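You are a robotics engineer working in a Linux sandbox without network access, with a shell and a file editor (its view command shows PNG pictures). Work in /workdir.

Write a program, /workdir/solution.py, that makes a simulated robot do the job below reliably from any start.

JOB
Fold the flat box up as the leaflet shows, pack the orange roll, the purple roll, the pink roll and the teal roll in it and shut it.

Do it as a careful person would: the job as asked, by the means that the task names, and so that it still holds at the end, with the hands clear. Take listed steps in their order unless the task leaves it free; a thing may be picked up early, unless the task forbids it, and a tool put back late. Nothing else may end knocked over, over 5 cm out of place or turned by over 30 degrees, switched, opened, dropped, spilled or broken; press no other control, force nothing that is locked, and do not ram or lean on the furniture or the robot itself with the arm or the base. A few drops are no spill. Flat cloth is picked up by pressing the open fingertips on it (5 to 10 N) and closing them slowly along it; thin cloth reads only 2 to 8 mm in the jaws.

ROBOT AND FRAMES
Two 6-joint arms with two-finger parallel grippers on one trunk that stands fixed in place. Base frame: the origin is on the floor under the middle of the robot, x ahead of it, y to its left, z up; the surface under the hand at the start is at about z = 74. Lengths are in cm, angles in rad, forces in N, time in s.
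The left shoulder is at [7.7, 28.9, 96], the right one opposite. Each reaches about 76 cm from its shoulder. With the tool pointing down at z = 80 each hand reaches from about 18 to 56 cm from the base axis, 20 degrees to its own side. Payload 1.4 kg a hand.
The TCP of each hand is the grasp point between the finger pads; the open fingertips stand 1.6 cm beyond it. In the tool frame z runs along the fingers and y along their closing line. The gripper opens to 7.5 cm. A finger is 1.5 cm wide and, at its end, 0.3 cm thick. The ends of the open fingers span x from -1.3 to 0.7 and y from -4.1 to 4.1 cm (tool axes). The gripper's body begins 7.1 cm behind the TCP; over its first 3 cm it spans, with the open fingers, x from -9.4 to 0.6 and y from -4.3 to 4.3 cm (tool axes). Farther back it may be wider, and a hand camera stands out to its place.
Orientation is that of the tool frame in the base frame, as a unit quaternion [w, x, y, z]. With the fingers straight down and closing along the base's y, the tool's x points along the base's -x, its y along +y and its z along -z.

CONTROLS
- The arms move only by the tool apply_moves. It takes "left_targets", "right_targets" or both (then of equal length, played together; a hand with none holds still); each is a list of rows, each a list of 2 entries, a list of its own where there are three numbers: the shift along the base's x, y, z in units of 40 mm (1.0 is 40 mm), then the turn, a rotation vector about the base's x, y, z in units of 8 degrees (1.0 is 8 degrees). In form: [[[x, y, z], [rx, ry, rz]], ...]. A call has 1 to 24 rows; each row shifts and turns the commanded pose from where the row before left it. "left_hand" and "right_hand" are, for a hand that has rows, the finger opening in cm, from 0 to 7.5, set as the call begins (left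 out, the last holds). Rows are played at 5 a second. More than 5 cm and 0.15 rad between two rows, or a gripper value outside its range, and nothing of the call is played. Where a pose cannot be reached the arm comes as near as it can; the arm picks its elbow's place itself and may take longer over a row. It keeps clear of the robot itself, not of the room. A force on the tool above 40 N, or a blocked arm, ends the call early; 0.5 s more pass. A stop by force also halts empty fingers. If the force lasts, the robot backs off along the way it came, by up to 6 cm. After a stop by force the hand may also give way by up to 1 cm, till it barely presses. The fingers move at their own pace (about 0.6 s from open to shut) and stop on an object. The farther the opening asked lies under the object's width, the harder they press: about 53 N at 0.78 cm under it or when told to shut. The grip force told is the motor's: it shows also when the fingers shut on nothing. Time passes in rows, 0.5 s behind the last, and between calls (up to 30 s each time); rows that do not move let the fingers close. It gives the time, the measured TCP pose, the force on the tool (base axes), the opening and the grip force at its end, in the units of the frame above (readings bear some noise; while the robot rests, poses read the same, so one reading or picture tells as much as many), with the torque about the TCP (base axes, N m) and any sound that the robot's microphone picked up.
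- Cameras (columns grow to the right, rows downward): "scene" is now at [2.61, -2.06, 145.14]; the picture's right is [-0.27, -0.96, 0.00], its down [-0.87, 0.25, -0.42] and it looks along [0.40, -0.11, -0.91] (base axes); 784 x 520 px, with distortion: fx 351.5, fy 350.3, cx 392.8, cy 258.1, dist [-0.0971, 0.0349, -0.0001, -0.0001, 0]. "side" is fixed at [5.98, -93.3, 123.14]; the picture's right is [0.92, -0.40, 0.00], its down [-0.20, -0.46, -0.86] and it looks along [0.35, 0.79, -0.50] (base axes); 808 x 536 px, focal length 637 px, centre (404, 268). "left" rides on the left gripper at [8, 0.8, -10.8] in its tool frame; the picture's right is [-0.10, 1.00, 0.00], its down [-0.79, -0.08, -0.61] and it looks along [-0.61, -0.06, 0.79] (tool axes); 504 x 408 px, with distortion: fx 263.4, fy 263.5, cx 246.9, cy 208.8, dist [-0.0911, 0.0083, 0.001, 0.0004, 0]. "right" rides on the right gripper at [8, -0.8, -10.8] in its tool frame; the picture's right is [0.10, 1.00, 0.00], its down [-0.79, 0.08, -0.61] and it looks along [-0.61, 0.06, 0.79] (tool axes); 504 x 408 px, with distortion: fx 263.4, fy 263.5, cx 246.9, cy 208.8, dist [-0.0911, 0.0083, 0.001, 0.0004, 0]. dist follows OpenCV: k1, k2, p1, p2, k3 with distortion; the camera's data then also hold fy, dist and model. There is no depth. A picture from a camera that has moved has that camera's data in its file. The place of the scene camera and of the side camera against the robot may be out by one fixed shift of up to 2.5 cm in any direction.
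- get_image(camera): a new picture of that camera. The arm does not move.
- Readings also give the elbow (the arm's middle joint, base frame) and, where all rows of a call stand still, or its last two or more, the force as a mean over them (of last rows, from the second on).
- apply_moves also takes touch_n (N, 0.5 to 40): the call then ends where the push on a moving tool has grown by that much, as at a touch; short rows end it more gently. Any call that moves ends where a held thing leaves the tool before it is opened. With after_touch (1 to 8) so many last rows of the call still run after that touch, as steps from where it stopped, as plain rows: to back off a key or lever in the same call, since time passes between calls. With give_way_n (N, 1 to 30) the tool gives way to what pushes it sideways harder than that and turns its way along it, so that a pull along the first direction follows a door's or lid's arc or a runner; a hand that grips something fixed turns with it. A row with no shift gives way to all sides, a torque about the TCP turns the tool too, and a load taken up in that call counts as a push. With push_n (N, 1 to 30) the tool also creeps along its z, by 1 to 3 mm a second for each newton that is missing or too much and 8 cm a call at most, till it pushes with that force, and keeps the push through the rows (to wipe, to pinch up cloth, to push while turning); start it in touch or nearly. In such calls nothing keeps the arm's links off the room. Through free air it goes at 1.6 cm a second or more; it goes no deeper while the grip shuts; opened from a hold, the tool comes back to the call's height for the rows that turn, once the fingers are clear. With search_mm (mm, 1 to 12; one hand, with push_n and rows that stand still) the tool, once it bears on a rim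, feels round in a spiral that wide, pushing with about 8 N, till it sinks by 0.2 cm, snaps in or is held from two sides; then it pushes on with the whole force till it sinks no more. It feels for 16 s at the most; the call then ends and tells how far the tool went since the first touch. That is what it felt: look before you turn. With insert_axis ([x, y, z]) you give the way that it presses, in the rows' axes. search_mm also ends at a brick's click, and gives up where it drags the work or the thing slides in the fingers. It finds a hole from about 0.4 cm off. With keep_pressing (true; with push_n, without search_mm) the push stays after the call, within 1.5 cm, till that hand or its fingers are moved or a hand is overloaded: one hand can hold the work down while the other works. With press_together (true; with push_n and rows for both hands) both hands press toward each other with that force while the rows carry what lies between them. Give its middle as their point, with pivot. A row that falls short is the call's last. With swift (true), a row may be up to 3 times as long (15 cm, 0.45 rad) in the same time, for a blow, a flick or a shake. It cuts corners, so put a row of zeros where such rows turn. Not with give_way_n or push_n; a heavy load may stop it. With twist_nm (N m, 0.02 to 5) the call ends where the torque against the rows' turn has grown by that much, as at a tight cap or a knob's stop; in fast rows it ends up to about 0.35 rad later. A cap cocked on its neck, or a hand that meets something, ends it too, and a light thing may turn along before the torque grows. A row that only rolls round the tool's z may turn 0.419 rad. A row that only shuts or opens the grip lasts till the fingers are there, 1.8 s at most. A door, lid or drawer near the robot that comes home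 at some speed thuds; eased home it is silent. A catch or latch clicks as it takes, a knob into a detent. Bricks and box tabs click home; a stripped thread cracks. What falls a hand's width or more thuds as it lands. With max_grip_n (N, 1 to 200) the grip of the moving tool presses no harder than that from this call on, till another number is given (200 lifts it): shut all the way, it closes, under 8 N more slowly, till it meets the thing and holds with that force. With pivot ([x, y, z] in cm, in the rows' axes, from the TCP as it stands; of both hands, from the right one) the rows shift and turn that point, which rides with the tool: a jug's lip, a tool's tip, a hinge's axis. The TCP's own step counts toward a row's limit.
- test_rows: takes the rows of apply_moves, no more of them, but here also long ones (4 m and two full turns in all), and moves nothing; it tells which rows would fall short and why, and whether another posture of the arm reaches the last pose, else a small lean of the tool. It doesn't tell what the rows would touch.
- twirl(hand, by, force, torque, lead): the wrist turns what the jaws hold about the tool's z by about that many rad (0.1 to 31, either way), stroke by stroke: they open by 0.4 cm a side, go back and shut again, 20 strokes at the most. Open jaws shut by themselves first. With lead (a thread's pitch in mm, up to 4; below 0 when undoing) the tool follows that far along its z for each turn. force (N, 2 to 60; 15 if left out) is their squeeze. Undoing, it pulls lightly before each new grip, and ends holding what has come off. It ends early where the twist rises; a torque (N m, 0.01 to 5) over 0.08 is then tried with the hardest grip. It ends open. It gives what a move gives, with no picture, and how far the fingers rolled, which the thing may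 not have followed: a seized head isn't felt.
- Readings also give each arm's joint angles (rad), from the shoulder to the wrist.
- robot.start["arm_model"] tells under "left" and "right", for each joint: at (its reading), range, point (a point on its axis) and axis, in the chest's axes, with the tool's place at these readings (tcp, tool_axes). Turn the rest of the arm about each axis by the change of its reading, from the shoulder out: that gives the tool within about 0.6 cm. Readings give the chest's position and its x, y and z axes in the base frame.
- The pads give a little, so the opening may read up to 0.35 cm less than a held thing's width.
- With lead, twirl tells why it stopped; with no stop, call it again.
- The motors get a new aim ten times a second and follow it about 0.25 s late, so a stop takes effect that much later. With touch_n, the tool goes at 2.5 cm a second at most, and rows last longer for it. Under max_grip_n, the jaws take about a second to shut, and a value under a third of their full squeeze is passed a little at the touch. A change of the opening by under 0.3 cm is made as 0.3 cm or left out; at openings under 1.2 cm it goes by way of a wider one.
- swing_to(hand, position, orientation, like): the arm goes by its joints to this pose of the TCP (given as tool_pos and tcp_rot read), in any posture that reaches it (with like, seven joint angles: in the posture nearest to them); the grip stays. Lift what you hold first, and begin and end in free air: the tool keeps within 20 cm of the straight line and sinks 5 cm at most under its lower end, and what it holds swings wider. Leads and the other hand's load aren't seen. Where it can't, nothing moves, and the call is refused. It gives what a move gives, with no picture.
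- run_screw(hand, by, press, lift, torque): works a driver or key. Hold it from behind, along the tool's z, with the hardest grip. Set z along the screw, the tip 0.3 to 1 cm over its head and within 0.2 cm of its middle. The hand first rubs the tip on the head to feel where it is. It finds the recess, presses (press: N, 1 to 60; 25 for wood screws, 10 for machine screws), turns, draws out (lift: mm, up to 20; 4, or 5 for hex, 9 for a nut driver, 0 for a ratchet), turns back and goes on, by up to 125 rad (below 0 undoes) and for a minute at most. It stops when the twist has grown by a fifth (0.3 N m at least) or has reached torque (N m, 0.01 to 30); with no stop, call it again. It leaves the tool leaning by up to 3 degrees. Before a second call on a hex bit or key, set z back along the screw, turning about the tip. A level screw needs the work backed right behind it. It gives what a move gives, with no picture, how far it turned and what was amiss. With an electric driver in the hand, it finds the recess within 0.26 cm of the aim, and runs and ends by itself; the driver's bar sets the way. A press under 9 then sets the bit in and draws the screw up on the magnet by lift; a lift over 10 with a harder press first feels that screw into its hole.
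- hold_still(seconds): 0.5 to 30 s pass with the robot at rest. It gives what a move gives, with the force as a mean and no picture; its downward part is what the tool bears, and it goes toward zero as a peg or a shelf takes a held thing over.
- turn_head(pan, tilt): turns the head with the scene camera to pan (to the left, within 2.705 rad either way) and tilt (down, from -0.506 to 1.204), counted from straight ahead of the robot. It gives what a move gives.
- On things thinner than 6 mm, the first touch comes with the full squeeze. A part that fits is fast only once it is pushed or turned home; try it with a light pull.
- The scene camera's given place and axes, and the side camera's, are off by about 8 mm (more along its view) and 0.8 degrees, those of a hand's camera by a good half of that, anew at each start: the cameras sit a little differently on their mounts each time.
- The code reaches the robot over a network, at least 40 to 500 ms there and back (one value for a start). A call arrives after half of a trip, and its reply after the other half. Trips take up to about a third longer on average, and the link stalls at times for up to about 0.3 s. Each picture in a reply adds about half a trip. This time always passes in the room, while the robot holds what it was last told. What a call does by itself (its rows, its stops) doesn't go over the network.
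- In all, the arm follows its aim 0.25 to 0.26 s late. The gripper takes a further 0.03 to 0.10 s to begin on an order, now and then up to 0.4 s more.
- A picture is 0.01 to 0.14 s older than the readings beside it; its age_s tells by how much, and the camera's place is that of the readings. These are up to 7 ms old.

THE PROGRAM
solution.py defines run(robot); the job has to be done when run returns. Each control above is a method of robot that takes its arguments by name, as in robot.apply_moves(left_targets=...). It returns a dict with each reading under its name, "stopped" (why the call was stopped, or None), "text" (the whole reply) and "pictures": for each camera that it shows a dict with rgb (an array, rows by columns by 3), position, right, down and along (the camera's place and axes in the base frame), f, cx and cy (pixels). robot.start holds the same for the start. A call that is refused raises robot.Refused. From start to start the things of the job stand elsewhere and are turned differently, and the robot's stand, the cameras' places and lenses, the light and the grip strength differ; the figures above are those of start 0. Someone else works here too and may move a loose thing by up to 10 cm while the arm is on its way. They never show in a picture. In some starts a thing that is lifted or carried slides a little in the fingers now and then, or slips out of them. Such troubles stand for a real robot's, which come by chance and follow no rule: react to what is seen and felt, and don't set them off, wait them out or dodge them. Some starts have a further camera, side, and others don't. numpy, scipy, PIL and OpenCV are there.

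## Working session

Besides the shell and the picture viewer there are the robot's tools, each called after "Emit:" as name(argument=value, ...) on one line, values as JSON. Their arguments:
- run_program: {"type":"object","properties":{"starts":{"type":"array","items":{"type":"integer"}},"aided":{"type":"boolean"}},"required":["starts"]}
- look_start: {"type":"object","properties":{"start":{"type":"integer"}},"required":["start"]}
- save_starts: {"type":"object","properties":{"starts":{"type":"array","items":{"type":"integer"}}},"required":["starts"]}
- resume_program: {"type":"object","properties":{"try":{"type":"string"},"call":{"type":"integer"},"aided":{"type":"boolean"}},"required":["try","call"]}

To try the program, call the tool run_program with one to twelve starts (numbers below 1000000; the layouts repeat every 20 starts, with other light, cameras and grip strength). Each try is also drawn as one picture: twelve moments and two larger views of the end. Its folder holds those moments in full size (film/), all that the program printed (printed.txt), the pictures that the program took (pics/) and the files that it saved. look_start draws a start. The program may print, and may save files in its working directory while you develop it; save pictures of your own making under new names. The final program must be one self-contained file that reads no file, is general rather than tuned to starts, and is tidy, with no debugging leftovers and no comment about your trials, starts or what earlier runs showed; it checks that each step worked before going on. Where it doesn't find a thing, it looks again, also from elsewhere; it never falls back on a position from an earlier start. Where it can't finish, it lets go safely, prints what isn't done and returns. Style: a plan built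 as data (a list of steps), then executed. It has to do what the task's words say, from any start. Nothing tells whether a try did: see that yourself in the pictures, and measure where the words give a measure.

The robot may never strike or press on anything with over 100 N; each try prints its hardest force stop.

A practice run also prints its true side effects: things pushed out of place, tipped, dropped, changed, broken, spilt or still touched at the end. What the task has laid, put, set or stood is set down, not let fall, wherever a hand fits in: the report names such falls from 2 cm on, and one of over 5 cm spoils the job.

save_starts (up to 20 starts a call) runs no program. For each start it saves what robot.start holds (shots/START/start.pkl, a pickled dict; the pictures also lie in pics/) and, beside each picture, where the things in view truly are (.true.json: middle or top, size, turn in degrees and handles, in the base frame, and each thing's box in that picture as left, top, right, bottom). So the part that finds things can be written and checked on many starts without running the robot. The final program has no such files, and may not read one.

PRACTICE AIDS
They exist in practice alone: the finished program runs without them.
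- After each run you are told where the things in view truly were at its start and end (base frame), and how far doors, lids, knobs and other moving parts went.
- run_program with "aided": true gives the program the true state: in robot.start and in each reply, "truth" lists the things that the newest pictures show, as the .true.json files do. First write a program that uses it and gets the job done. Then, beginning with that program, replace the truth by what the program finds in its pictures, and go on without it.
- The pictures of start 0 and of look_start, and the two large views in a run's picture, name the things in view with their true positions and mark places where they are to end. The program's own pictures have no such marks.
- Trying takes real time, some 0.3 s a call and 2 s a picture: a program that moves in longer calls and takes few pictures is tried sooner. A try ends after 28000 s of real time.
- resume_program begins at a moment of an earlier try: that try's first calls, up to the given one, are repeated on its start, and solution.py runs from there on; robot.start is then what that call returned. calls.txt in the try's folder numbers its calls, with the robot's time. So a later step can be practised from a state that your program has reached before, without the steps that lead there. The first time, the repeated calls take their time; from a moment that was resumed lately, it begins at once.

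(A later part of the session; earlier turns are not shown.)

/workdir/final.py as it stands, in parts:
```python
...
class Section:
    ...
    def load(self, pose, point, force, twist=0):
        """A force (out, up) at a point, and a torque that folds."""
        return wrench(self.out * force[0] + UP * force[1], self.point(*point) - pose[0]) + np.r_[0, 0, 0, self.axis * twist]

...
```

```bash
cd /workdir && cat src/j_plan.py && cat final_run.py
```

```text
# ---------------------------------------------------------------- the steps

HEAD_POSES = (-.15, 1.08), (-.45, 1.0), (.15, 1.0), (-.15, .85)
# Views of the blank for each hand: a place in box axes, and the hand's heading, roll and lean.
VIEWS = {"right": (((2, 0, 16), 0, 0, 0), ((0, -4, 8), 90, 15, 0), ((-2, -8, 8), -60, -20, 0), ((0, -18, 9), 0, 15, -20)),
         "left": (((0, 6, 14), -50, 0, -15), ((0, 8, 9), 0, -20, 0), ((0, 8, 9), -110, 15, -20))}
EARS = "far front ear", "near front ear", "far back ear", "near back ear"
FRONT_SHAPES = LOCKED, *(front_shape(*angles) for angles in ((52, 57, 40), (52, 35, 4), (28, 40, 5), (3, 25, 8)))
LID_SHAPES = RAISED, SHUT, *({**RAISED, "back wall": wall, "lid": lid} for wall, lid in ((50, 28), (54, 58), (85, 82)))
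# Grips that lift an edge: the squeeze, and how far behind the crease the thumb stands at most. A flat edge meets only
# the fingertip's rim and needs a hard squeeze, under which the thumb soon slips; a raised one sticks to the pad.
FLAT_GRIPS = (25, 4), (25, 2.4), (20, .9), (20, 4), (25, .9), (13, 2.4)
CHAIN_GRIPS = (13, 4), (18, 4), (25, 4)         # the thumb must not get onto the narrow wall top
RAISED_GRIPS = (8, 4), (10, 4), (6, 4), (18, 4)
UNTOUCHED = (38.5, -17, -7)     # where the search for a good place begins


def clear_hands(robot):
    """Put back a roll that is held, let go of the box and park both hands."""
    arm, grasp = robot.carrying or (None, None)
    if arm and holds_roll(arm):
        robot.travel(arm, lifted(grasp, OVER_WALLS))
        set_down(robot, arm, grasp)
    robot.carrying = None
    for arm in sorted(robot.arms.values(), key=lambda arm: arm is robot.bracing):
        if arm is robot.bracing:
            let_go(robot)
        elif robot.box and robot.clearance(arm, arm.goal, arm.opening, other=False) < 1.5:
            robot.move(arm, grip=WIDE if arm.opening > 4 else 3.5, squeeze=200, wait=4)
            p, R = arm.pose(arm.goal)
            if arm.margin(arm.joints(p - 4 * R[:, 2], R), 0) > 0:
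                robot.move(arm, (p - 4 * R[:, 2], R), step=1)
            robot.rise(arm)
    for name in ("right", "left"):
        robot.park(robot.arms[name])


def see_box(robot, view):
    """Find the box in a scene picture, wherever it has got to and whatever has sprung back; the view, placed against it."""
    known = robot.box
    changes = known and (LID_SHAPES if known.angles["back wall"] > 10 else FRONT_SHAPES if front_bend(known) > 30 else None)
    shapes = [known.folded(change) for change in changes] if changes else [known]
    guesses = [box for box in [find_box(view, shape) for shape in shapes] + shapes if box]
    if not guesses:
        raise Failed("the box cannot be seen")
    return robot.look("scene", slid=1.5, guesses=guesses, view=view)


def find_things(robot):
    """With the hands clear, find the box, the leaflet and the rolls; the head turns further if one is not seen."""
    clear_hands(robot)
    robot.rolls = {colour: place for colour, place in robot.rolls.items() if colour in robot.packed}
    for pan, tilt in HEAD_POSES:
        robot.take(robot.api.turn_head(pan=pan, tilt=tilt))
        try:
            view = see_box(robot, robot.view("scene"))
        except Failed as trouble:
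            missing = str(trouble)
            continue
        see_packed(robot, view)
        for colour in SPOTS.keys() - robot.rolls.keys():
            lies_badly(robot, view, colour)
        robot.leaflet = robot.leaflet or find_leaflet(view)
        missing = [f"the {colour} roll" for colour in SPOTS if colour not in robot.rolls] + ["the leaflet"] * (not robot.leaflet)
        if not missing:
            return
        missing = " and ".join(missing) + " cannot be seen"
    raise Failed(missing)


def survey(robot):
    robot.leaflet = None
    find_things(robot)
    robot.tray, robot.brink = list(robot.rolls.values()), min(SURE_TABLE, robot.box.place[0] - 7)


def calibrate(robot, name):
    """Look at the blank in several postures, which tells how far the arm's readings are off."""
    arm = robot.arms[name]

    def serves(pose):
        return merit(robot, arm, [pose]) > 1 and len(card_edges(arm.lens(pose), robot.box)[0]) > 110

    robot.park(robot.other(arm))
    for spot, angle, roll, lean in VIEWS[name]:
        poses = (placed(robot.box.at(spot + vec(x, y, 0)), tool(turn(UP, angle + swung) @ Y, roll, lean + more))
                 for x in (0, -4, 4) for y in (0, 5, 10) for swung in (0, -25, 25) for more in (0, -15, -30, -45, 15))
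        for pose in itertools.islice(filter(serves, poses), 1):
            robot.travel(arm, pose, WIDE)
            robot.look(name, slid=0)
    robot.park(arm)
    robot.look("scene", slid=0)
    note("cal", name, np.degrees(arm.offset).round(1))


def panel_needs(robot, name):
    stages = (0, plan_thumb), (18, plan_curl), (75, plan_thumb)
    return [({name: angle}, planner, [name]) for angle, planner in stages if angle > robot.box.angles[name] - 30]


def lift_off(robot, chain):
    """Fold a chain of panels until its edge stays high enough to be pinched; where one grip slips, the next is tried."""
    flat, raised = itertools.cycle(CHAIN_GRIPS if len(chain) > 1 else FLAT_GRIPS), itertools.cycle(RAISED_GRIPS)
    for _ in range(12):
        rest = sum(robot.box.angles[name] for name in chain)
        if rest >= PINCHED:
            return
        fold(robot, chain, *next(flat if rest < 2 else raised))
    raise Failed(f"the {chain[-1]} does not come off the table")


def vantage(robot, arm, name, shapes):
    """How sharply, and from which pose, a hand camera tells a crease's angle best, by edges that stand against the table."""
    box, parent = robot.box, PANELS[name][0]
    creases = [name] + [other for other in NAMES[1:] if other != name and box.angles[other]]
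    known = np.diag(np.r_[1, 1, 1, .05, .05, .05, 20, np.full(len(creases) - 1, 4)] ** -2)
    middle = (2 * box.on(parent, OUTLINES[parent].mean(0)) + box.crease(name)[0]) / 3

    def sharpness(pose, shape):
        lens = arm.lens(pose)
        points, normals, owners = card_edges(lens, shape)
        if len(points) < 40:
            return 0
        bare = shape.cast(lens.eye, lens.rays(lens.project(points) + 7 * normals))[0] == 0
        J = edge_rates(lens, shape, points[bare], normals[bare], owners[bare], creases)
        return np.linalg.inv(J.T @ J / 9 + known)[6, 6] ** -.5

    def rate(pose):
        return merit(robot, arm, [pose], touching=()) > 1.5 and min(sharpness(pose, shape) for shape in shapes)

    axes = [tool(turn(UP, angle) @ X, 0, lean) for angle in range(0, 360, 30) for lean in (-20, 0, 20, 40)]
    return best_of([placed(middle - far * R @ arm.camera[1][:, 2], R, arm.camera[0]) for R in axes for far in (23, 29)], rate)


def face(robot, arm, name, shapes):
    """Take a hand camera to where it tells these shapes of the box apart."""
    rating, pose = vantage(robot, arm, name, shapes)
    note(f"vantage {rating:.1f}")
    if not rating:
        raise Failed(f"no view of the {name}")
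    robot.travel(arm, pose, WIDE)


def measure(robot, arm, name):
    """Look from close by how far a panel stands up."""
    face(robot, arm, name, [robot.box.folded({name: robot.box.angles[name] + off}) for off in (-10, 8)])
    robot.look(arm.name, {name: (0, 88), **{ear: (-10, 0) for ear in family(name)[1:]}}, 1.5)
    check(robot, "measured")


def stand_up(robot, name, wished):
    """Fold a panel until it stays upright by itself; with each push a little less will do."""
    if robot.box.angles[name] >= PINCHED:       # a try that broke off may have left it anywhere
        with contextlib.suppress(Failed):
            measure(robot, robot.arms["right"], name)
    make_room(robot, panel_needs(robot, name), wished)
    for enough in (84, 83, 80, 78, 77, 76):
        lift_off(robot, [name])
        measure(robot, curl(robot, [name]) if robot.box.angles[name] < 48 else flatten(robot, [name], 160), name)
        if robot.box.angles[name] >= enough:
            return
    raise Failed(f"the {name} does not stay up")


def turn_ear(robot, name, least):
    """Fold an ear in; it is folded again where the hand was held up well short of its plan."""
    make_room(robot, [({}, plan_ear, ear) for ear in EARS if robot.box.angles[ear] < 40], UNTOUCHED, .7)
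    for enough in (77, 74, least):
        hoped = fold_ear(robot, name)
        if robot.box.angles[name] >= max(least, min(enough, hoped - 5)):
            return
    raise Failed(f"the {name} does not stay in")


def ready_to_roll(box):
    return box.angles["front wall"] > 13 and front_bend(box) > 38


def lift_front(robot):
    """Crease the front wall and the wall top so far that the inner wall can be rolled in. Returns the hand's place for that."""
    for _ in range(4):
        if front_bend(robot.box) > 30:
            make_room(robot, [({}, plan_roll)], (37, -14, -15), .5)
            cut = face_front(robot)
            if ready_to_roll(robot.box):
                return cut
        let_go(robot)
        if front_bend(robot.box) < PINCHED and robot.box.angles["front wall"] < 12:
            make_room(robot, [({}, plan_thumb, FRONT[1:])], (38.5, -15, -10))
            lift_off(robot, FRONT[1:])
        make_room(robot, [({}, plan_raise), (front_shape(25, 45, 0), plan_roll)], (37, -14, -15), .7)
        raise_front(robot)
    raise Failed("the front wall does not stay up")


def lock_front(robot):
    """Roll the inner wall in and press it home. Its tabs click as they go in, and without them the front wall springs back."""
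    if robot.box.angles["front wall"] < 80:
        cut = lift_front(robot)
        robot.clicks = 0
        roll_front(robot, cut)
        find_things(robot)
        check(robot, "rolled")
    for _ in range(3):
        if robot.box.angles["front wall"] > 80:
            press_home(robot)
            find_things(robot)
            check(robot, "pressed")
        if robot.clicks >= 2:
            break
    if robot.box.angles["front wall"] < 80:
        raise Failed("the tabs do not go into their slots")


def last_needs(robot, angles):
    return [(angles, plan_lid)] + [(angles, plan_carry, colour) for colour in SPOTS if colour not in robot.packed]


def lift_back(robot):
    if robot.box.angles["back wall"] < 10:
        flap = [({}, plan_thumb, ["flap"])] if robot.box.angles["flap"] < PINCHED else []
        make_room(robot, flap + [({"flap": max(17, robot.box.angles["flap"])}, plan_back)] + last_needs(robot, RAISED), (37, -12, 0))
        lift_off(robot, ["flap"])
        arm = raise_back(robot)
        check(robot, "back")
        robot.look(arm.name, {"back wall": (0, 45), "flap": (20, 80)})
    if robot.box.angles["back wall"] < 10:
        raise Failed("the back wall does not stay up")


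def pack(robot, *colours):
    for colour in colours:
        for _ in range(4):
            if colour not in robot.packed and colour in robot.rolls:
                (nudge if in_box(robot.box, robot.rolls[colour]) else carry)(robot, colour)
        if np.abs(robot.box.local(robot.rolls.get(colour, (0, 99)))).max() > 5.6:
            raise Failed(f"the {colour} roll is not seen in the box")
        robot.packed.add(colour)


def is_shut(box):
    return box.angles["back wall"] + box.angles["lid"] > 176


def close(robot):
    """Shut the lid, and see with the hands clear that it stays shut."""
    if not is_shut(robot.box):
        make_room(robot, [({}, plan_lid)], (35, -12, 0), .6)
        shut_lid(robot)
        find_things(robot)
        check(robot, "shut")
    if not is_shut(robot.box):
        raise Failed("the lid springs open")


PLAN = [
    ("find the blank, the rolls and the leaflet", survey),
    ("measure the right arm", calibrate, "right"),
    ("measure the left arm", calibrate, "left"),
    ("measure again where the things are", survey),
    ("fold the far side up", stand_up, "far side", UNTOUCHED),
    ("fold the near side up", stand_up, "near side", UNTOUCHED),
    ("fold the far back ear in", turn_ear, "far back ear", 78),
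    ("fold the far front ear in", turn_ear, "far front ear", 68),
    ("fold the near front ear in", turn_ear, "near front ear", 68),
    ("fold the near back ear in", turn_ear, "near back ear", 78),
    ("fold the front wall up", lift_front),
    ("roll the inner wall in and lock its tabs", lock_front),
    ("fold the far wing in", stand_up, "far wing", (39, -12, 0)),
    ("fold the near wing in", stand_up, "near wing", (39, -12, 0)),
    ("fold the flap in and the back wall up", lift_back),
    *((f"pack the {colour} roll", pack, *list(SPOTS)[:k + 1]) for k, colour in enumerate(SPOTS)),
    ("see that all rolls lie at their places", pack, *SPOTS),
    ("shut the lid", close),
]


def attempt(robot, text, action, *arguments):
    """Do a step; after a mishap, clear the hands, look round and try again. Tells whether it worked."""
    robot.wary = 0
    for again in range(7):
        try:
            if again and action is not survey:
                find_things(robot)
            action(robot, *arguments)
            return True
        except (Failed, robot.api.Refused) as trouble:
            print(f"Trying to {text}: {trouble}")
            note("FAILED", trouble)
            check(robot, "failed")
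    return False


def run(robot):
    robot, steps = Robot(robot), list(PLAN)
    while steps and attempt(robot, *steps[0]):
        steps.pop(0)
    if steps:
        print("Not done:", "; ".join(text for text, *_ in steps))
    try:
        clear_hands(robot)
    except (Failed, robot.api.Refused) as trouble:
        print("The hands could not be parked:", trouble)
```

```bash
cd /workdir && cat src/c_robot.py
```

```text
# ---------------------------------------------------------------- moving the arms

STIFFNESS = vec(8000, 8000, 8000, 1000, 1000, 1000)        # of the motors, N cm / rad
FLEX = vec(2, 2, 3, 10, 10, 10) * 1e-5                     # of what the motors do not read, rad / N cm
STICTION = vec(.005, -.003, .016, .0115, .014, .012)       # how far friction lets a joint trail, rad
STICTION_BY_REACH = vec(0, .00065, 0, 0, 0, 0)             # more of it for each cm that the wrist is out
MOST_GIVE, MOST_LEAD = .42, 12                              # an arm that trails by much more counts as blocked, rad and cm
SAG = vec(0, .0025, .005, 0, 0, 0)
PLATFORM = vec(-40, -42, 79), vec(16.6, 42, 86)             # corners of the plate that carries the arms
LEFTMOST = 48                                              # the arms keep to the right of this
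TRAY_REACH, TRAY_TOP = 6.4, TABLE + 1.2                    # how far the tray may reach round each roll on it
SURE_TABLE = 25                                            # the table's edge may be hidden; it is nearer than this
NEAREST = 28                                               # the box's middle is kept at least so far from the robot
PARKED = {"left": vec(.2, -.3, .4, .9, 0, 0), "right": vec(-1, -.3, .4, .9, 0, 0)}
ERRORS = {"left": slice(3, 9), "right": slice(9, 15), "scene": slice(15, 21)}


class Stopped(Failed):
    """The robot ended a move early."""


def wrench(force, lever=(0, 0, 0)):
    """A force that acts at lever from the TCP."""
    return np.r_[force, np.cross(lever, force)]


def block_distance(points, low, high):
    return np.linalg.norm(np.maximum(np.maximum(low - points, points - high), 0), axis=-1)


def cylinder_distance(points, middle, radius, top):
    out = np.linalg.norm(points[..., :2] - middle, axis=-1) - radius
    return np.hypot(np.maximum(out, 0), np.maximum(points[..., 2] - top, 0))


def leaflet_distance(points, foot, facing):
    offsets = points - foot
    beyond = [offsets @ (cos(30) * facing + sin(30) * UP), np.abs(offsets @ np.cross(UP, facing)) - 23, offsets[..., 2] - 32]
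    return np.linalg.norm(np.maximum(beyond, 0), axis=0)


class Arm(Linkage):
    """One arm. Its true joints are the read ones plus an offset that the hand camera measures."""

    def __init__(self, name, start):
        points = np.array(start["arm_model"][name]["point"]) @ np.array(start["chest axes"]) + start["chest position"]
        super().__init__(vec(*points[0, :2], points[1, 2]))
        self.name = name
        self.offset = np.zeros(6)
        self.mounts = []
        self.unsure = False
        self.read(start)
        self.accept()
        (p, R), view = self.reading, View(start["pictures"][name])
        self.camera = R.T @ (view.eye - p), R.T @ view.R
        self.first_view = view

    def read(self, reply):
        w, *xyz = reply[self.name + "_tcp_rot"]
        self.reading = vec(*reply[self.name + "_tool_pos"]), Rotation.from_quat([*xyz, w]).as_matrix()
        self.felt = vec(*reply[self.name + "_force"], *np.multiply(reply[self.name + "_torque"], 100))
        self.opening = reply[self.name + "_opening"]
        self.squeeze = reply[self.name + "_finger_force"]

    def accept(self):
        """Take the measured pose as the commanded one, as the robot does after a stop."""
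        self.told = self.reading
        self.aim = self.joints(*self.reading)
        self.slack, self.trim, self.load = np.zeros((3, 6))

    @property
    def q(self):
        q = self.joints(*self.reading) + self.offset
        torque = self.jacobian(q).T @ self.felt
        friction = 1.15 * self.stiction(q) * STIFFNESS
        return q + FLEX * (torque - np.clip(torque, -friction, friction))

    @property
    def now(self):
        return self.pose(self.q)

    @property
    def tip(self):
        p, R = self.now
        return p + TIP * R[:, 2]

    @property
    def goal(self):
        return self.aim + self.offset

    def lens(self, pose):
        """The hand camera as it would be with the open hand at a pose."""
        lens = copy.copy(self.first_view)
        lens.eye, lens.R = pose[0] + pose[1] @ self.camera[0], pose[1] @ self.camera[1]
        lens.cover(*(part[:-4] for part in self.balls(self.joints(*pose), WIDE)))
        return lens

    def pinches(self):
        return .08 < self.opening < .9

    def stiction(self, q):
        return STICTION + STICTION_BY_REACH * max(np.linalg.norm((self.frames(q)[0][4] - self.base)[:2]), 8)

    def margin(self, q, spare=STRETCHED):
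        """How far joints are from their limits; negative where they cannot be reached."""
        q = q - self.offset
        return np.minimum(q - LOWEST - spare, HIGHEST - q).min(-1)

    def raised(self, q, by):
        """Joints that have the hand higher up, its fingers swung outward where the reach asks for it."""
        p, R = self.pose(q)
        options = [self.joints(p + UP * by, turn(np.cross(p - self.base, UP) / 45, lean) @ R) for lean in (0, 6, 15, 30, 50)]
        return next((o for o in options if self.margin(o) > .02), q)

    def give(self, q, load):
        """How far the joints yield to a load that the hand exerts."""
        places, axes, p, _ = self.frames(q)
        return (np.cross(axes, p[..., None, :] - places) @ load[:3] + axes @ load[3:]) * (1 / STIFFNESS + FLEX)

    def lead(self, q, load):
        """How far the hand has to be sent beyond its place to exert a load."""
        return np.linalg.norm(self.jacobian(q)[:3] @ self.give(q, load))

    def command(self, q, load):
        """The pose to command so that the arm, for all its friction, gets to joints q and exerts load there."""
        aim = q - self.offset
        self.slack = np.clip(self.slack + 400 * (aim - self.aim), -1, 1)
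        self.aim, self.load = aim, load
        lead = self.give(q, load) + self.slack * self.stiction(q)
        lead /= max(1, np.abs(lead).max() / MOST_GIVE, np.linalg.norm(self.jacobian(q)[:3] @ lead) / MOST_LEAD)
        ahead = aim + lead - SAG + self.trim
        self.told = self.pose(np.clip(ahead, LOWEST + .004, HIGHEST - .004))
        return self.told


class Robot:
    """The two arms, and what is known of the things round them."""

    def __init__(self, api):
        self.api = api
        self.arms = {name: Arm(name, api.start) for name in HANDS}
        self.box = None
        self.brink = SURE_TABLE
        self.leaflet = None
        self.bracing = None
        self.carrying = None
        self.rolls = {}
        self.tray = []
        self.packed = set()
        self.clicks = 0
        self.wary = 0       # further room to the robot itself, once its own guard has stepped in
        self.scene_error = np.zeros(6)
        self.doubt = np.diag(np.r_[np.zeros(15), 1.5, 1.5, 1.5, .012, .012, .012] ** 2)
        for name, arm in self.arms.items():
            J = arm.jacobian(arm.q)[:3]
            self.doubt[ERRORS[name], ERRORS[name]] = np.linalg.inv(np.diag(np.radians([1.5, 3, 3, 4, 2.5, 2.5]) ** -2) + J.T @ J)

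    def take(self, reply):
        for arm in self.arms.values():
            arm.read(reply)
        self.clicks += str(reply.get("heard")).count("click")
        return reply

    def play(self, paths, grips=None, loads=None, squeeze=None, wait=0, again=2):
        """Play joint paths, one row a point. A hand's load grows to the given one over the first rows."""
        count = max(map(len, paths.values())) + wait
        poses = {}
        for name, path in paths.items():
            arm = self.arms[name]
            if arm.margin(np.array(path), 0).min() < -.05:
                raise Failed(f"the {name} arm cannot reach there")
        for name, path in paths.items():
            arm = self.arms[name]
            before, after = arm.load, (loads or {}).get(name, np.zeros(6))
            shares = np.minimum(1, np.arange(1, count + 1) / min(4, count))[:, None]
            ramp = after if np.ndim(after) == 2 else before + (after - before) * shares
            poses[name] = [arm.told] + [arm.command(path[min(i, len(path) - 1)], ramp[min(i, len(ramp) - 1)])
                                        for i in range(count)]
        rows = {name: [] for name in paths}
        for i in range(count):
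            steps = {name: (p[i + 1][0] - p[i][0], rotation_vector(p[i + 1][1] @ p[i][1].T)) for name, p in poses.items()}
            parts = 1 + int(max(max(np.linalg.norm(a) / 4.5, np.linalg.norm(b) / .14) for a, b in steps.values()))
            for name, (a, b) in steps.items():
                rows[name] += [[list(a / 4 / parts), list(np.degrees(b) / 8 / parts)]] * parts
        options = {name + "_hand": float(np.clip(width, 0, 7.5)) for name, width in (grips or {}).items()}
        if squeeze:
            options["max_grip_n"] = squeeze
        beyond = max(np.linalg.norm(arm.told[0] - arm.pose(arm.aim)[0]) for arm in map(self.arms.get, paths))
        size = 24 if beyond < 7.5 else 2
        for i in range(0, max(map(len, rows.values())), size):
            reply = self.take(self.api.apply_moves(**{n + "_targets": r[i:i + size] for n, r in rows.items()}, **options))
            options = {}
            stop = reply["stopped"] or next((line for line in reply["text"].splitlines() if "commanded pose is now" in line), None)
            trouble = stop or next((f"{k}: {v}" for k, v in reply.items() if "out of reach" in k), None)
            if trouble:
                break
        else:
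            return reply
        jolt = "force on the tool" in trouble and all(np.linalg.norm(self.arms[name].felt[:3]) < 12 for name in paths)
        self.recover(trouble, bool(stop), paths)
        if not again or not (jolt or "left the tool" in trouble):
            raise Stopped(trouble)
        rest = {name: path[np.abs(np.array(path) - self.arms[name].q).sum(1).argmin():] for name, path in paths.items()}
        return self.play(rest, grips, loads, squeeze, wait, again - 1)

    def recover(self, trouble, both, paths):
        """Take up the commands again after a stop, and with them the press of a hand that held the box."""
        holder = self.bracing if both and self.bracing and self.bracing.name not in paths else None
        hold = holder and (holder.goal, holder.load)
        self.wary += .6 * ("would meet" in trouble)
        for name, arm in self.arms.items():
            if both or name in paths or name in trouble:
                arm.accept()
                arm.unsure |= "reach" in trouble
        for share in (.5, 1) if holder else ():
            self.play({holder.name: [hold[0]]}, loads={holder.name: share * hold[1]}, wait=2)

    def move(self, arm, *poses, step=1.5, swing=5, grip=None, load=None, **options):
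        """Move one hand through poses on straight lines, by step cm or swing degrees a row at most."""
        path, last = [], arm.pose(arm.goal)
        for pose in poses or [last]:
            angle = np.degrees(np.linalg.norm(rotation_vector(pose[1] @ last[1].T)))
            count = max(1, int(np.ceil(max(np.linalg.norm(pose[0] - last[0]) / step, angle / swing))))
            path += [arm.joints(*between(last, pose, (i + 1) / count)) for i in range(count)]
            last = pose
        return self.play({arm.name: path}, None if grip is None else {arm.name: grip},
                         None if load is None else {arm.name: load}, **options)

    def settle(self, arm, within=.12, tries=4, most=.03):
        """Trim the command until the hand is where it was sent."""
        for _ in range(tries):
            error = arm.goal - arm.q
            effects = arm.jacobian(arm.q, arm.tip) * error * vec(1, 1, 1, 8, 8, 8)[:, None]
            if np.linalg.norm(effects.sum(1)) < within:
                return
            wrong = np.linalg.norm(effects, axis=0) > within / 2
            arm.trim = np.clip(arm.trim + error * (wrong & (arm.slack * np.sign(error) > .9)), -most, most)
            arm.slack = np.where(wrong, np.sign(error), arm.slack)
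            self.move(arm, load=arm.load, wait=1)

    def land(self, arm, pose, gap=.6):
        """Lower the hand in short steps until it touches; how much higher than pose it does."""
        self.move(arm, lifted(pose, gap), step=.5, wait=1)
        for height in np.arange(gap, -2.5, -.3):
            above = (arm.tip - pose[0] - TIP * pose[1][:, 2])[2]
            if arm.felt[2] > 5.5 or above > height + .85:
                return above
            self.move(arm, lifted(pose, height - .3), wait=1)
        raise Failed("the fingers found nothing to stand on")

    def lower(self, arm, pose, top, free):
        """Bring the hand down to a pose. Friction turns a sideways correction into a swerve, so the hand makes none
        below the height free: it comes down that far from the height top until it is on its mark."""
        aim = pose[0]
        for _ in range(4):
            self.move(arm, *(lifted((aim, pose[1]), height) for height in (top, free)), step=.6, wait=1)
            stray = arm.tip - (pose[0] + free * UP + TIP * pose[1][:, 2])
            if abs(stray @ pose[1][:, 1]) < .22 and np.linalg.norm(stray) < .5:
                break
            aim = pose[0] + np.clip(aim - pose[0] - .8 * stray, -1, 1) * vec(1, 1, .6)
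        self.move(arm, (aim, pose[1]), step=.5, wait=1)

    def rise(self, arm, by=5):
        """Lift the hand. Shut fingers open a little, since card that they have been pressed on may cling to them."""
        path = [arm.raised(arm.goal, height) for height in np.linspace(0, by, int(by) + 1)[1:]]
        self.play({arm.name: path}, {arm.name: 1.3} if arm.opening < .08 else None)

    def other(self, arm):
        return self.arms["left" if arm.name == "right" else "right"]

    def clearance(self, arm, q, opening, box=None, touching=(), other=True, press=0, graze=1):
        """How far the arm stays from everything at joints q. The fingers may be on the panels named in touching."""
        centres, radii = arm.balls(q, opening)
        soft = centres[..., 2:] - TABLE
        if box or self.box:
            soft = np.concatenate([soft, (box or self.box).distances(centres)], -1)
        if touching:
            soft[..., :2 * len(FINGER_BALLS), :] += np.where(np.isin(["base"] + NAMES, ["base", *touching]), np.inf, graze)
        soft = soft.min(-1)
        as_told = arm.balls(q - arm.offset + arm.give(q, wrench(-1.2 * press * UP)), opening)[0]
        gaps = [soft, np.minimum(block_distance(centres, *PLATFORM), block_distance(as_told, *PLATFORM)) - .7 - self.wary]
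        own = np.linalg.norm(centres[..., None, :] - centres[..., None, UPPER_BALLS, :], axis=-1).min(-1) - 6.5
        own[..., UPPER_BALLS.start:UPPER_BALLS.stop + 7] = np.inf
        gaps += [own, LEFTMOST - centres[..., 1]]
        if self.leaflet:
            gaps.append(leaflet_distance(centres, *self.leaflet))
        if "rolls" not in touching:
            gaps += [cylinder_distance(centres, place, TRAY_REACH - .8, TRAY_TOP) for place in self.tray]
        for place in self.rolls.values():
            gaps.append(cylinder_distance(centres, place, ROLL_RADIUS + .8 * ("rolls" not in touching), ROLL_FLOOR + ROLL_HEIGHT))
            gaps[-1][..., :2 * len(FINGER_BALLS)] += np.inf if "rolls" in touching else 0
        if other is not False:
            partner = self.other(arm)
            joints, width = (partner.goal[None], partner.opening) if other is True else (other, WIDE)
            places, sizes = partner.balls(joints, width)
            places, sizes = places.reshape(-1, 3), np.tile(sizes, len(places))
            squares = (centres ** 2).sum(-1)[..., None] + (places ** 2).sum(-1) - 2 * centres @ places.T
            gaps.append((np.sqrt(np.maximum(squares, 0)) - sizes).min(-1) - 2.7 - self.wary)
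        return (np.min(gaps, 0) - radii).min(-1)

    def travel(self, arm, pose, grip=None):
        """Go to a pose through free air, round whatever is in the way."""
        start, end = arm.goal, arm.joints(*pose)
        if arm.margin(end, 0) < -.03:
            raise Failed(f"the {arm.name} arm cannot reach there")
        width = max(arm.opening, grip or 0)

        def line(*stops):
            return np.concatenate([np.linspace(a, b, 2 + int(np.abs((b - a) * vec(55, 45, 40, 30, 28, 22)).max() / 2.5))[1:]
                                   for a, b in zip(stops, stops[1:])])

        raised = arm.raised
        ends = self.clearance(arm, np.array([start, end]), width)
        routes = [()] + [(raised(start, a), raised(end, b)) for a, b in ((4, 4), (9, 9), (3, 14), (14, 3), (18, 18))]
        random = np.random.default_rng(0)
        for _ in range(150):
            via = np.clip(raised((start + end) / 2, 8) + random.normal(0, .4, 6), LOWEST + .1, HIGHEST - .1)
            routes.append((raised(start, random.uniform(0, 14)), via, raised(end, random.uniform(0, 14))))
        best = -np.inf, None
        for route in routes:
            path = line(start, *route, end)
            steps = np.arange(1, len(path) + 1)
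            wanted = np.minimum(2.5, np.minimum(ends[0] - .2 + .2 * steps, ends[1] - .4 + .2 * steps[::-1]))
            spare = (self.clearance(arm, path, width) - wanted).min()
            best = max(best, (spare, path), key=lambda pair: pair[0])
            if spare >= 0:
                break
        if best[0] < -1.5:
            raise Failed(f"no free way for the {arm.name} hand")
        arm.trim = np.zeros(6)
        self.play({arm.name: best[1]}, None if grip is None else {arm.name: grip}, wait=2)
        if arm.unsure or np.linalg.norm(arm.now[0] - arm.pose(arm.goal)[0]) > 1.9:
            *xyz, w = Rotation.from_matrix(arm.told[1]).as_quat()
            self.take(self.api.swing_to(hand=arm.name, position=list(arm.told[0]), orientation=[w, *xyz]))
            arm.unsure = False

    def park(self, arm):
        self.travel(arm, arm.pose(PARKED[arm.name]), WIDE)

    def make_way(self, arm, poses):
        """Park the other hand if it is near any of these poses and holds no card."""
        partner = self.other(arm)
        q = arm.joints(np.array([p for p, _ in poses]), np.array([R for _, R in poses]))
        centres = [each.balls(joints, WIDE)[0].reshape(-1, 3) for each, joints in ((arm, q), (partner, partner.goal))]
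        if np.linalg.norm(centres[0][:, None] - centres[1], axis=-1).min() < 18 and not partner.pinches():
            self.park(partner)

    # ------------------------------------------------------------ looking

    def view(self, camera):
        """A new picture. A hand camera's pose is corrected by all that is known of its arm."""
        view = View(self.api.get_image(camera=camera)["pictures"][camera])
        if camera in self.arms:
            arm = self.arms[camera]
            place, axes = arm.camera
            arm.reading = placed(view.eye, view.R @ axes.T, place)
            if len(arm.mounts) < 5 and (arm.opening > 5 or not arm.mounts):
                arm.mounts.append(mount_shift(view, arm.reading, arm.opening))
            p, R = arm.now
            view.eye, view.R = p + R @ (place + np.median(arm.mounts, 0)), R @ axes
        else:
            view = view.shifted(self.scene_error)
        balls = [[part[:-4 if name == camera else None] for part in arm.balls(arm.q, arm.opening)]
                 for name, arm in self.arms.items()]
        view.cover(np.vstack([b[0] for b in balls]), np.concatenate([b[1] for b in balls]) + .1)
        view.sort_pixels()
        return view

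    def look(self, camera, ranges=None, slid=.6, guesses=None, view=None):
        """Measure the box with a camera, and with it that camera's own errors. Returns the view, placed against the box.

        ranges gives for each crease in doubt the span that its angle may lie in, slid is how far the box may have moved,
        and guesses are boxes to choose from.
        """
        view, ranges, arm = view or self.view(camera), ranges or {}, self.arms.get(camera)
        tries = []
        for box in guesses or [self.box]:
            link = np.zeros((6, 21))
            link[:, :3] = -np.array([[*X, 0, 0, 0], [*Y, 0, 0, 0], np.radians([*np.cross(UP, view.eye - box.origin), *UP])]).T
            link[:, ERRORS[camera]] = arm.jacobian(arm.q, view.eye) if arm else np.eye(6)
            loose = {name: 3.0 for name in NAMES[1:] if arm and box.angles[name] and name not in ranges}
            for far in (slid, 2.5 + slid):
                doubt = self.doubt + np.diag(np.r_[far, far, 3 * far, np.zeros(18)] ** 2)
                prior = link @ doubt @ link.T + np.diag(vec(.15, .15, .15, .007, .007, .007) ** 2)
                fit = best_fit(view, box, prior, loose, ranges)
                tries.append((fit.score - 8 * (far > slid), box, link, fit, doubt, prior))
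                if fit.agree > .8 * fit.count:
                    break
        _, box, link, fit, doubt, prior = max(tries, key=lambda each: each[0])
        looked(self, camera, fit, tries)
        if not fit.good:
            raise Failed("the box is not seen where it should be")
        gain = doubt @ link.T @ np.linalg.inv(prior)
        change = gain @ fit.change
        self.doubt = doubt - gain @ (prior - fit.spread) @ gain.T
        for name, each in self.arms.items():
            each.offset = each.offset + change[ERRORS[name]]
        self.scene_error = self.scene_error + change[ERRORS["scene"]]
        self.box = Box(box.place + change[:3], {**box.angles, **{name: fit.box.angles[name] for name in ranges}})
        fit.view.eye, fit.view.R = carried((fit.view.eye, fit.view.R), box, self.box, "base")
        return fit.view
```

```bash
cd /workdir && ls -d runs/119* && cat runs/119_start3*/printed.txt | head -40; grep -n "nudge\|way\|not seen" runs/119_start3*/notes.txt | head -40
```

```text
runs/119_start0
runs/119_start11
runs/119_start14
runs/119_start3
16 the purple roll is not seen in the box
16 the purple roll is not seen in the box
17 the purple roll is not seen in the box
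17 the purple roll is not seen in the box
the fingers found nothing to stand on
or(-3.4,-3.3,1.4) pu(2.8,-2.6,1.4) pi(-3.5,3.2,1.4) te(3.4,2.7,1.4)
```

```bash
cd /workdir && cut -c1-220 runs/119_start3/notes.txt | tail -40; grep -n "way\|nudge" runs/119_start3/log.txt | cut -c1-200 | head; cat src/b_where.py
```

```text
cal right [-1.4 -0.7  1.6  0.6  1.1 -1.8]
cal left [-0.1  1.  -1.   2.4  1.4 -4.7]
room ['plan_carry'] -4.11 1 [ 43.5 -18.   -5. ]
slide [ 49.3 -17.9  -5.9] [ 43.5 -18.   -5.9] {'right': array([0., 0., 0.])}
pack orange left -35 0 30
pack purple right -28 135 15
pack purple right -35 120 15
pack purple right -35 135 15
pack purple right -35 105 60
pack purple right -35 135 60
pack purple right -35 120 60
pack purple right -35 135 60
pack purple right -28 135 60
pack purple right -35 120 60
pack purple right -35 135 60
pack purple right -35 120 60
pack purple right -35 135 60
pack purple right -35 120 60
pack purple right -35 135 60
pack purple right -35 120 60
pack purple right -28 135 60
pack purple right -35 120 60
pack purple right -35 135 60
pack purple right -35 120 60
room ['plan_carry'] -3.99 1 [ 43.5 -18.   -5. ]
slide [ 45.3 -18.4  -3.4] [ 43.5  -18.    -3.39] {'right': array([-0.,  8.,  4.])}
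pack purple right -35 135 60
pack pink left -28 0 15
pack pink left -28 0 15
pack teal left -35 0 45


# ---------------------------------------------------------------- finding the things on the table

ROLL_RADIUS, ROLL_CORE, ROLL_HEIGHT, ROLL_FLOOR = 2.7, 1.3, 2.2, TABLE + .3


def find_roll(view, colour, floor=ROLL_FLOOR):
    """The middle of a roll that lies flat at this height; None if it is not seen."""
    mask = tinted(colours(view), colour).astype(np.uint8)
    _, _, stats, middles = cv2.connectedComponentsWithStats(cv2.morphologyEx(mask, cv2.MORPH_CLOSE, np.ones((3, 3))))
    mask = cv2.GaussianBlur(mask.astype(np.float32), (0, 0), 1)
    ring = np.array([turn(UP, angle) @ X for angle in range(0, 360, 8)])
    best = .4, None
    for i in 1 + np.argsort(-stats[1:, 4])[:4]:
        middle = view.on_plane(middles[i], floor + 1.8)[0] - 1.8 * UP
        if stats[i, 4] < 40 or not 10 < middle[0] < 80 or abs(middle[1]) > 80:
            continue
        for step, count, band in ((.25, 10, .45), (.06, 5, .25)):
            rim = ROLL_RADIUS * ring + ROLL_HEIGHT * UP * (ring @ (view.eye - middle) < ROLL_RADIUS)[:, None]
            shifts = np.stack(np.meshgrid(*[np.arange(-count, count + 1) * step] * 2, 0), -1).reshape(-1, 3)
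            inside, outside = (sample(mask, view.project((middle + shifts)[:, None] + rim + k * band * ring)) for k in (-1, 1))
            scores = (inside - outside).mean(1)
            middle = middle + shifts[scores.argmax()]
        best = max(best, (scores.max(), middle[:2]), key=lambda pair: pair[0])
    return best[1]


# Ways a roll may rest: how far and which way it is tipped, and the height of what it rests on.
RESTS = [(0, 0, 0), (0, 0, ROLL_HEIGHT)] + [(tilt, heading, 0) for tilt in (25, 45, 90) for heading in range(0, 360 // (1 + tilt // 90), 15)]


def roll_pose(view, colour):
    """The middle and the axis of a roll that may also stand, lean or lie on others; None if it is not seen."""
    mask = tinted(colours(view), colour).astype(np.uint8)
    _, labels, stats, _ = cv2.connectedComponentsWithStats(cv2.morphologyEx(mask, cv2.MORPH_CLOSE, np.ones((3, 3))))
    circle = np.array([turn(UP, angle) @ X for angle in range(0, 360, 15)])
    best = .64, None
    for i in 1 + np.argsort(-stats[1:, 4])[:3]:
        blob = (labels == i) & (mask > 0)
        moments = cv2.moments(cv2.convexHull(np.argwhere(labels == i)[:, ::-1].astype(np.int32)))
        for tilt, heading, floor in RESTS if moments["m00"] > 60 else ():
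            R = turn(UP, heading) @ turn(Y, tilt)
            height = ROLL_FLOOR + floor + ROLL_RADIUS * sin(tilt) + ROLL_HEIGHT / 2 * cos(tilt)
            middle = view.on_plane(vec(moments["m10"], moments["m01"]) / moments["m00"], height)[0]
            ring, face = circle @ R.T, R[:, 2] * ROLL_HEIGHT / 2 * np.sign(R[:, 2] @ (view.eye - middle))
            body, core = (np.int32(16 * view.project(middle + points)) for points in
                          (np.vstack([ROLL_RADIUS * ring + face, ROLL_RADIUS * ring - face]), ROLL_CORE * ring + face))
            drawn = cv2.fillConvexPoly(np.zeros_like(mask), cv2.convexHull(body), 1, shift=4)
            drawn = cv2.fillConvexPoly(drawn, core, 0, shift=4) > 0
            if 10 < middle[0] < 80 and abs(middle[1]) < 80:
                overlap = np.count_nonzero(drawn & blob) / np.count_nonzero(drawn | blob) + .03 * (tilt == floor == 0)
                best = max(best, (overlap, (middle, R[:, 2])), key=lambda pair: pair[0])
    trace("pose", best)
    return best[1]


CELL = .5
MAP = np.stack(np.meshgrid(np.arange(10, 90, CELL), np.arange(-90, 50, CELL), TABLE, indexing="ij"), -1)[:, :, 0]
HIDDEN = MAP[..., 0] < 20       # the robot's own plate hides this much of the table


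def from_above(view, image):
    """An image of the scene camera as a map of the table's plane."""
    return sample(image.astype(np.float32), view.project(MAP))


def best_match(evidence, shapes, headings):
    """Where a stencil gathers most evidence, and what share of the best possible. shapes gives its weighted outlines at a heading."""
    best, half = (-np.inf, None), 70
    for heading in headings:
        stencil = np.zeros((2 * half + 1,) * 2, np.float32)
        for weight, outline in shapes(heading):
            cv2.fillPoly(stencil, [np.int32((outline[:, 1::-1] / CELL + half) * 16)], weight, shift=4)
        scores = cv2.filter2D(np.float32(evidence), -1, stencil, borderType=cv2.BORDER_CONSTANT) / np.abs(stencil).sum()
        cell = np.unravel_index(scores.argmax(), scores.shape)
        best = max(best, (scores[cell], vec(*MAP[cell][:2], heading)), key=lambda pair: pair[0])
    return best


def find_box(view, known=None):
    """The flat blank, or the box in a known shape and near a known place; None if it is not seen."""
    def shapes(heading):
        box = Box((*(known.place[:2] if known else (0, 0)), heading), known and known.angles)
        for name in NAMES:
            corners = box.on(name, OUTLINES[name]) - view.eye
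            yield 1, view.eye + corners * (TABLE - view.eye[2]) / corners[:, 2:] - box.origin

    evidence = (2 * from_above(view, tinted(colours(view), "card")) - 1) * ~HIDDEN
    share, place = best_match(evidence, shapes, known.place[2] + np.arange(-44, 45, 2) if known else np.arange(-180, 180, 2))
    return Box(place, known and known.angles) if share > .3 else None


def find_leaflet(view):
    """The middle of the leaflet's foot and the level way that it faces; None if it is not seen."""
    def shapes(heading):
        for weight, front, half in ((-1, -4, 25), (1, 0, 21.5)):
            corners = [(front, -half, 0), (front, half, 0), (7, half + 1, 0), (7, -half - 1, 0)]
            yield weight, np.array(corners) @ turn(UP, heading).T

    hsv = colours(view)
    bright = cv2.morphologyEx(from_above(view, hsv[..., 2]), cv2.MORPH_CLOSE, np.ones((3, 3)))
    bright = np.clip(8 * np.log(bright / np.median(bright[30:110, 60:240]) + .01) - 1.3, -1, 1)
    cream = cv2.blur(from_above(view, (np.abs(hsv[..., 0] - 45) < 35) & (hsv[..., 1] > .04)), (3, 3))
    evidence = np.minimum(bright, 2 * cream - .6) * (1 - from_above(view, tinted(hsv, "card"))) * ~HIDDEN
    share, place = best_match(evidence, shapes, np.arange(-40, 41, 2))
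    return (vec(*place[:2], TABLE), -turn(UP, place[2]) @ X) if share > .2 else None
```

```bash
cd /workdir && grep -n "room\|pose" runs/119_start3/log.txt | cut -c1-200 | head -70
```

```text
34:# room ['plan_carry'] -4.11 1 [ 43.5 -18.   -5. ]
54:# pose (np.float64(0.6682286995515695), (array([39.98, 27.22, 75.4 ]), array([0., 0., 1.])))
55:# room 1.8 1.8 [-0.05  0.55]
71:# pose (np.float64(0.7362045968798381), (array([ 41.31, -21.44,  75.4 ]), array([0., 0., 1.])))
77:# pose (np.float64(0.7638328075709779), (array([40.84, 17.66, 75.4 ]), array([0., 0., 1.])))
78:# room 1.8 0.7538520383195295 [1.1  0.37]
82:# pose (np.float64(0.7149022506982093), (array([41.97, 18.98, 75.4 ]), array([0., 0., 1.])))
83:# room 1.8 0.403853898391791 [1.93 1.59]
87:# pose (np.float64(0.7064767932489452), (array([40.62, 17.36, 75.4 ]), array([0., 0., 1.])))
88:# room 1.493997792560603 1.8 [-2.1  -1.76]
92:# pose (np.float64(0.7137324525185798), (array([42.11, 18.82, 75.4 ]), array([0., 0., 1.])))
93:# room 1.8 -2.5249382252263226 [2.28 1.59]
97:# pose (np.float64(0.7134154351395731), (array([40.77, 17.44, 75.4 ]), array([0., 0., 1.])))
98:# room 0.7681421893003895 1.8 [-2.13 -1.53]
102:# pose (np.float64(0.7166845098695216), (array([41.96, 18.97, 75.4 ]), array([0., 0., 1.])))
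103:# room 1.8 0.4165227180911306 [1.98 1.67]
107:# pose (np.float64(0.7071076661711616), (array([40.73, 17.5 , 75.4 ]), array([0., 0., 1.])))
108:# room 1.4820530190977592 1.8 [-1.96 -1.6 ]
118:# pose (np.float64(0.7703480696139228), (array([40.96, 17.79, 75.4 ]), array([0., 0., 1.])))
119:# room 1.8 0.48401966092696136 [1.26 0.52]
123:# pose (np.float64(0.718532477947073), (array([41.9 , 18.96, 75.4 ]), array([0., 0., 1.])))
124:# room 1.8 0.6104987538592648 [1.7  1.41]
128:# pose (np.float64(0.708609740399056), (array([40.67, 17.43, 75.4 ]), array([0., 0., 1.])))
129:# room 1.8 1.8 [-1.89 -1.63]
133:# pose (np.float64(0.7237056005286635), (array([41.77, 18.81, 75.4 ]), array([0., 0., 1.])))
134:# room 1.8 0.9511374737555505 [1.75 1.47]
138:# pose (np.float64(0.7105052169137837), (array([40.67, 17.41, 75.4 ]), array([0., 0., 1.])))
139:# room 1.8 1.8 [-1.76 -1.5 ]
143:# pose (np.float64(0.726404793608522), (array([41.87, 18.85, 75.4 ]), array([0., 0., 1.])))
144:# room 1.8 0.7215067225845233 [1.86 1.61]
148:# pose (np.float64(0.7129794114476663), (array([40.96, 17.77, 75.4 ]), array([0., 0., 1.])))
149:# room 1.655740001940395 1.8 [-1.58 -1.27]
153:# pose (np.float64(0.7207005969211436), (array([41.8 , 18.83, 75.4 ]), array([0., 0., 1.])))
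154:# room 1.8 0.8693854716634568 [1.52 1.2 ]
164:# pose (np.float64(0.7612367354813815), (array([41.02, 17.86, 75.4 ]), array([0., 0., 1.])))
165:# room 1.8 0.26444450520710583 [1.26 0.57]
169:# pose (np.float64(0.7134690043832186), (array([41.94, 19.  , 75.4 ]), array([0., 0., 1.])))
170:# room 1.8 0.44282578826170416 [1.75 1.35]
174:# pose (np.float64(0.7088790866632071), (array([40.66, 17.44, 75.4 ]), array([0., 0., 1.])))
175:# room 1.7211269514096665 1.8 [-2.04 -1.66]
179:# pose (np.float64(0.7179736408566721), (array([41.94, 19.  , 75.4 ]), array([0., 0., 1.])))
180:# room 1.8 0.43086188608928366 [2.03 1.68]
181:# room ['plan_carry'] -3.99 1 [ 43.5 -18.   -5. ]
201:# pose (np.float64(0.7108138262962153), (array([41.16, 18.09, 75.4 ]), array([0., 0., 1.])))
202:# room 1.3248928251241823 1.8 [-1.48 -1.04]
218:# pose (np.float64(0.683063973063973), (array([ 47.8 , -21.33,  75.4 ]), array([0., 0., 1.])))
224:# pose (np.float64(0.7583596365375419), (array([48.85, 27.46, 75.4 ]), array([0., 0., 1.])))
225:# room 1.8 1.8 [-2.08 -0.65]
228:# pose (np.float64(0.7708467681181257), (array([49.18, 27.12, 75.4 ]), array([0., 0., 1.])))
229:# room 1.8 1.8 [ 0.36 -0.37]
245:# pose (np.float64(0.786158357771261), (array([ 42.06, -14.94,  75.4 ]), array([0., 0., 1.])))
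248:# pose (np.float64(0.7371184659837142), (array([49.27, 18.56, 75.4 ]), array([0., 0., 1.])))
249:# room 1.8 1.8 [0.27 0.1 ]
265:# pose (np.float64(0.7598478015783541), (array([ 49.  , -15.75,  75.4 ]), array([0., 0., 1.])))
```

```bash
cd /workdir && sed -n 74,100p runs/119_start3/log.txt | cut -c1-330; cat pm.py | head -30; grep -i "purple" -A3 runs/119_start3/pics/000_scene.true.json 2>/dev/null | head; python3 - <<'E'
import json,glob
for f in glob.glob('/workdir/shots/3/pics/*scene*.true.json'):
    for t in json.load(open(f))['things']: print(t['name'],t['centre'])
E
```

```text
65 travel:968 L5 e0.3,0.0,0.2 r0,-1,0 F3,0,2 T2,-4,-6 o7.4g0 | 
66 travel:968 R24 e16.0,-43.7,14.4 r1,-1,-46 F-4,0,-1 T-4,7,7 o7.4g0 d50/0.80/0.90 | 
67 travel:968 R22 e-0.7,-0.2,-0.3 r-1,1,0 F-4,-6,0 T-6,2,4 o7.4g0 | 
# pose (np.float64(0.7638328075709779), (array([40.84, 17.66, 75.4 ]), array([0., 0., 1.])))
# room 1.8 0.7538520383195295 [1.1  0.37]
# pack purple right -35 120 15
69 travel:968 L3 e0.1,0.0,0.0 r0,0,0 F2,0,1 T-1,-3,-7 o7.4g0 | 
70 travel:968 R5 e0.1,0.3,0.0 r1,0,0 F4,7,0 T-4,9,5 o7.4g0 | 
# pose (np.float64(0.7149022506982093), (array([41.97, 18.98, 75.4 ]), array([0., 0., 1.])))
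# room 1.8 0.403853898391791 [1.93 1.59]
# pack purple right -35 135 15
72 travel:968 L3 e0.0,0.0,0.0 r0,0,0 F1,0,0 T-1,-3,-4 o7.4g0 | 
73 travel:968 R5 e-0.2,-0.5,-0.4 r-1,1,0 F-5,-8,0 T1,-6,-10 o7.4g0 | 
# pose (np.float64(0.7064767932489452), (array([40.62, 17.36, 75.4 ]), array([0., 0., 1.])))
# room 1.493997792560603 1.8 [-2.1  -1.76]
# pack purple right -35 105 60
75 travel:968 L3 e0.0,0.0,-0.1 r0,0,0 F2,0,1 T0,-3,-2 o7.4g0 | 
76 travel:968 R7 e0.2,0.5,-0.1 r1,0,0 F4,7,-1 T8,4,6 o7.4g0 | 
# pose (np.float64(0.7137324525185798), (array([42.11, 18.82, 75.4 ]), array([0., 0., 1.])))
# room 1.8 -2.5249382252263226 [2.28 1.59]
# pack purple right -35 135 60
78 travel:968 L3 e0.0,0.0,-0.1 r0,0,0 F2,1,1 T-2,-2,-4 o7.4g0 | 
79 travel:968 R7 e-0.4,-0.5,-0.3 r-1,1,0 F-4,-8,0 T-4,0,-7 o7.4g0 | 
# pose (np.float64(0.7134154351395731), (array([40.77, 17.44, 75.4 ]), array([0., 0., 1.])))
# room 0.7681421893003895 1.8 [-2.13 -1.53]
# pack purple right -35 120 60
81 travel:968 L3 e-0.1,0.0,-0.1 r0,0,0 F2,0,1 T-1,-6,-6 o7.4g0 | 
# pm.py RUN from to [cols]: montage of the program's pictures between two calls
from t43 import *
from PIL import Image,ImageDraw
P=pictures(sys.argv[1]); ks=[k for k in P if int(sys.argv[2])<=k<=int(sys.argv[3])]; c=int(sys.argv[4]) if len(sys.argv)>4 else 4
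w,h=420,340
W=Image.new('RGB',(w*c,h*((len(ks)+c-1)//c)))
for i,k in enumerate(ks):
    m=Image.open(P[k]).convert('RGB').resize((w,h)); ImageDraw.Draw(m).text((4,4),str(k),fill=(255,255,0)); W.paste(m,(w*(i%c),h*(i//c)))
W.save('v/m.png')
flat box [50.1, -17.1, 74.1]
orange roll [40.7, 26.8, 75.5]Traceback (most recent call last):
  File "<stdin>", line 3, in <module>
KeyError: 'centre'
```

```bash
cd /workdir && python3 pm.py 119_start3 68 80 3; python3 - <<'E'
import json,glob
for f in glob.glob('/workdir/shots/3/pics/*scene*.true.json'):
    for t in json.load(open(f))['things']: print(t['name'],t.get('centre'))
E
```

```text
flat box [50.1, -17.1, 74.1]
orange roll [40.7, 26.8, 75.5]
flat box inside None
purple roll [40.7, 18.2, 75.5]
pink roll [49.3, 26.8, 75.5]
teal roll [49.3, 18.2, 75.5]
label roll tray [45.0, 22.5, 74.6]
flat box right front ear [41.2, -5.4, 74.1]
flat box right side [40.1, -16.1, 74.1]
flat box right back ear [39.0, -26.6, 74.1]
flat box front wall [51.2, -6.6, 74.1]
flat box wall top [51.5, -4.3, 74.1]
flat box inner wall [51.7, -2.1, 74.1]
flat box back wall [49.0, -27.7, 74.1]
flat box right lid wing [38.8, -37.1, 74.1]
flat box left front ear [61.3, -7.5, 74.1]
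```

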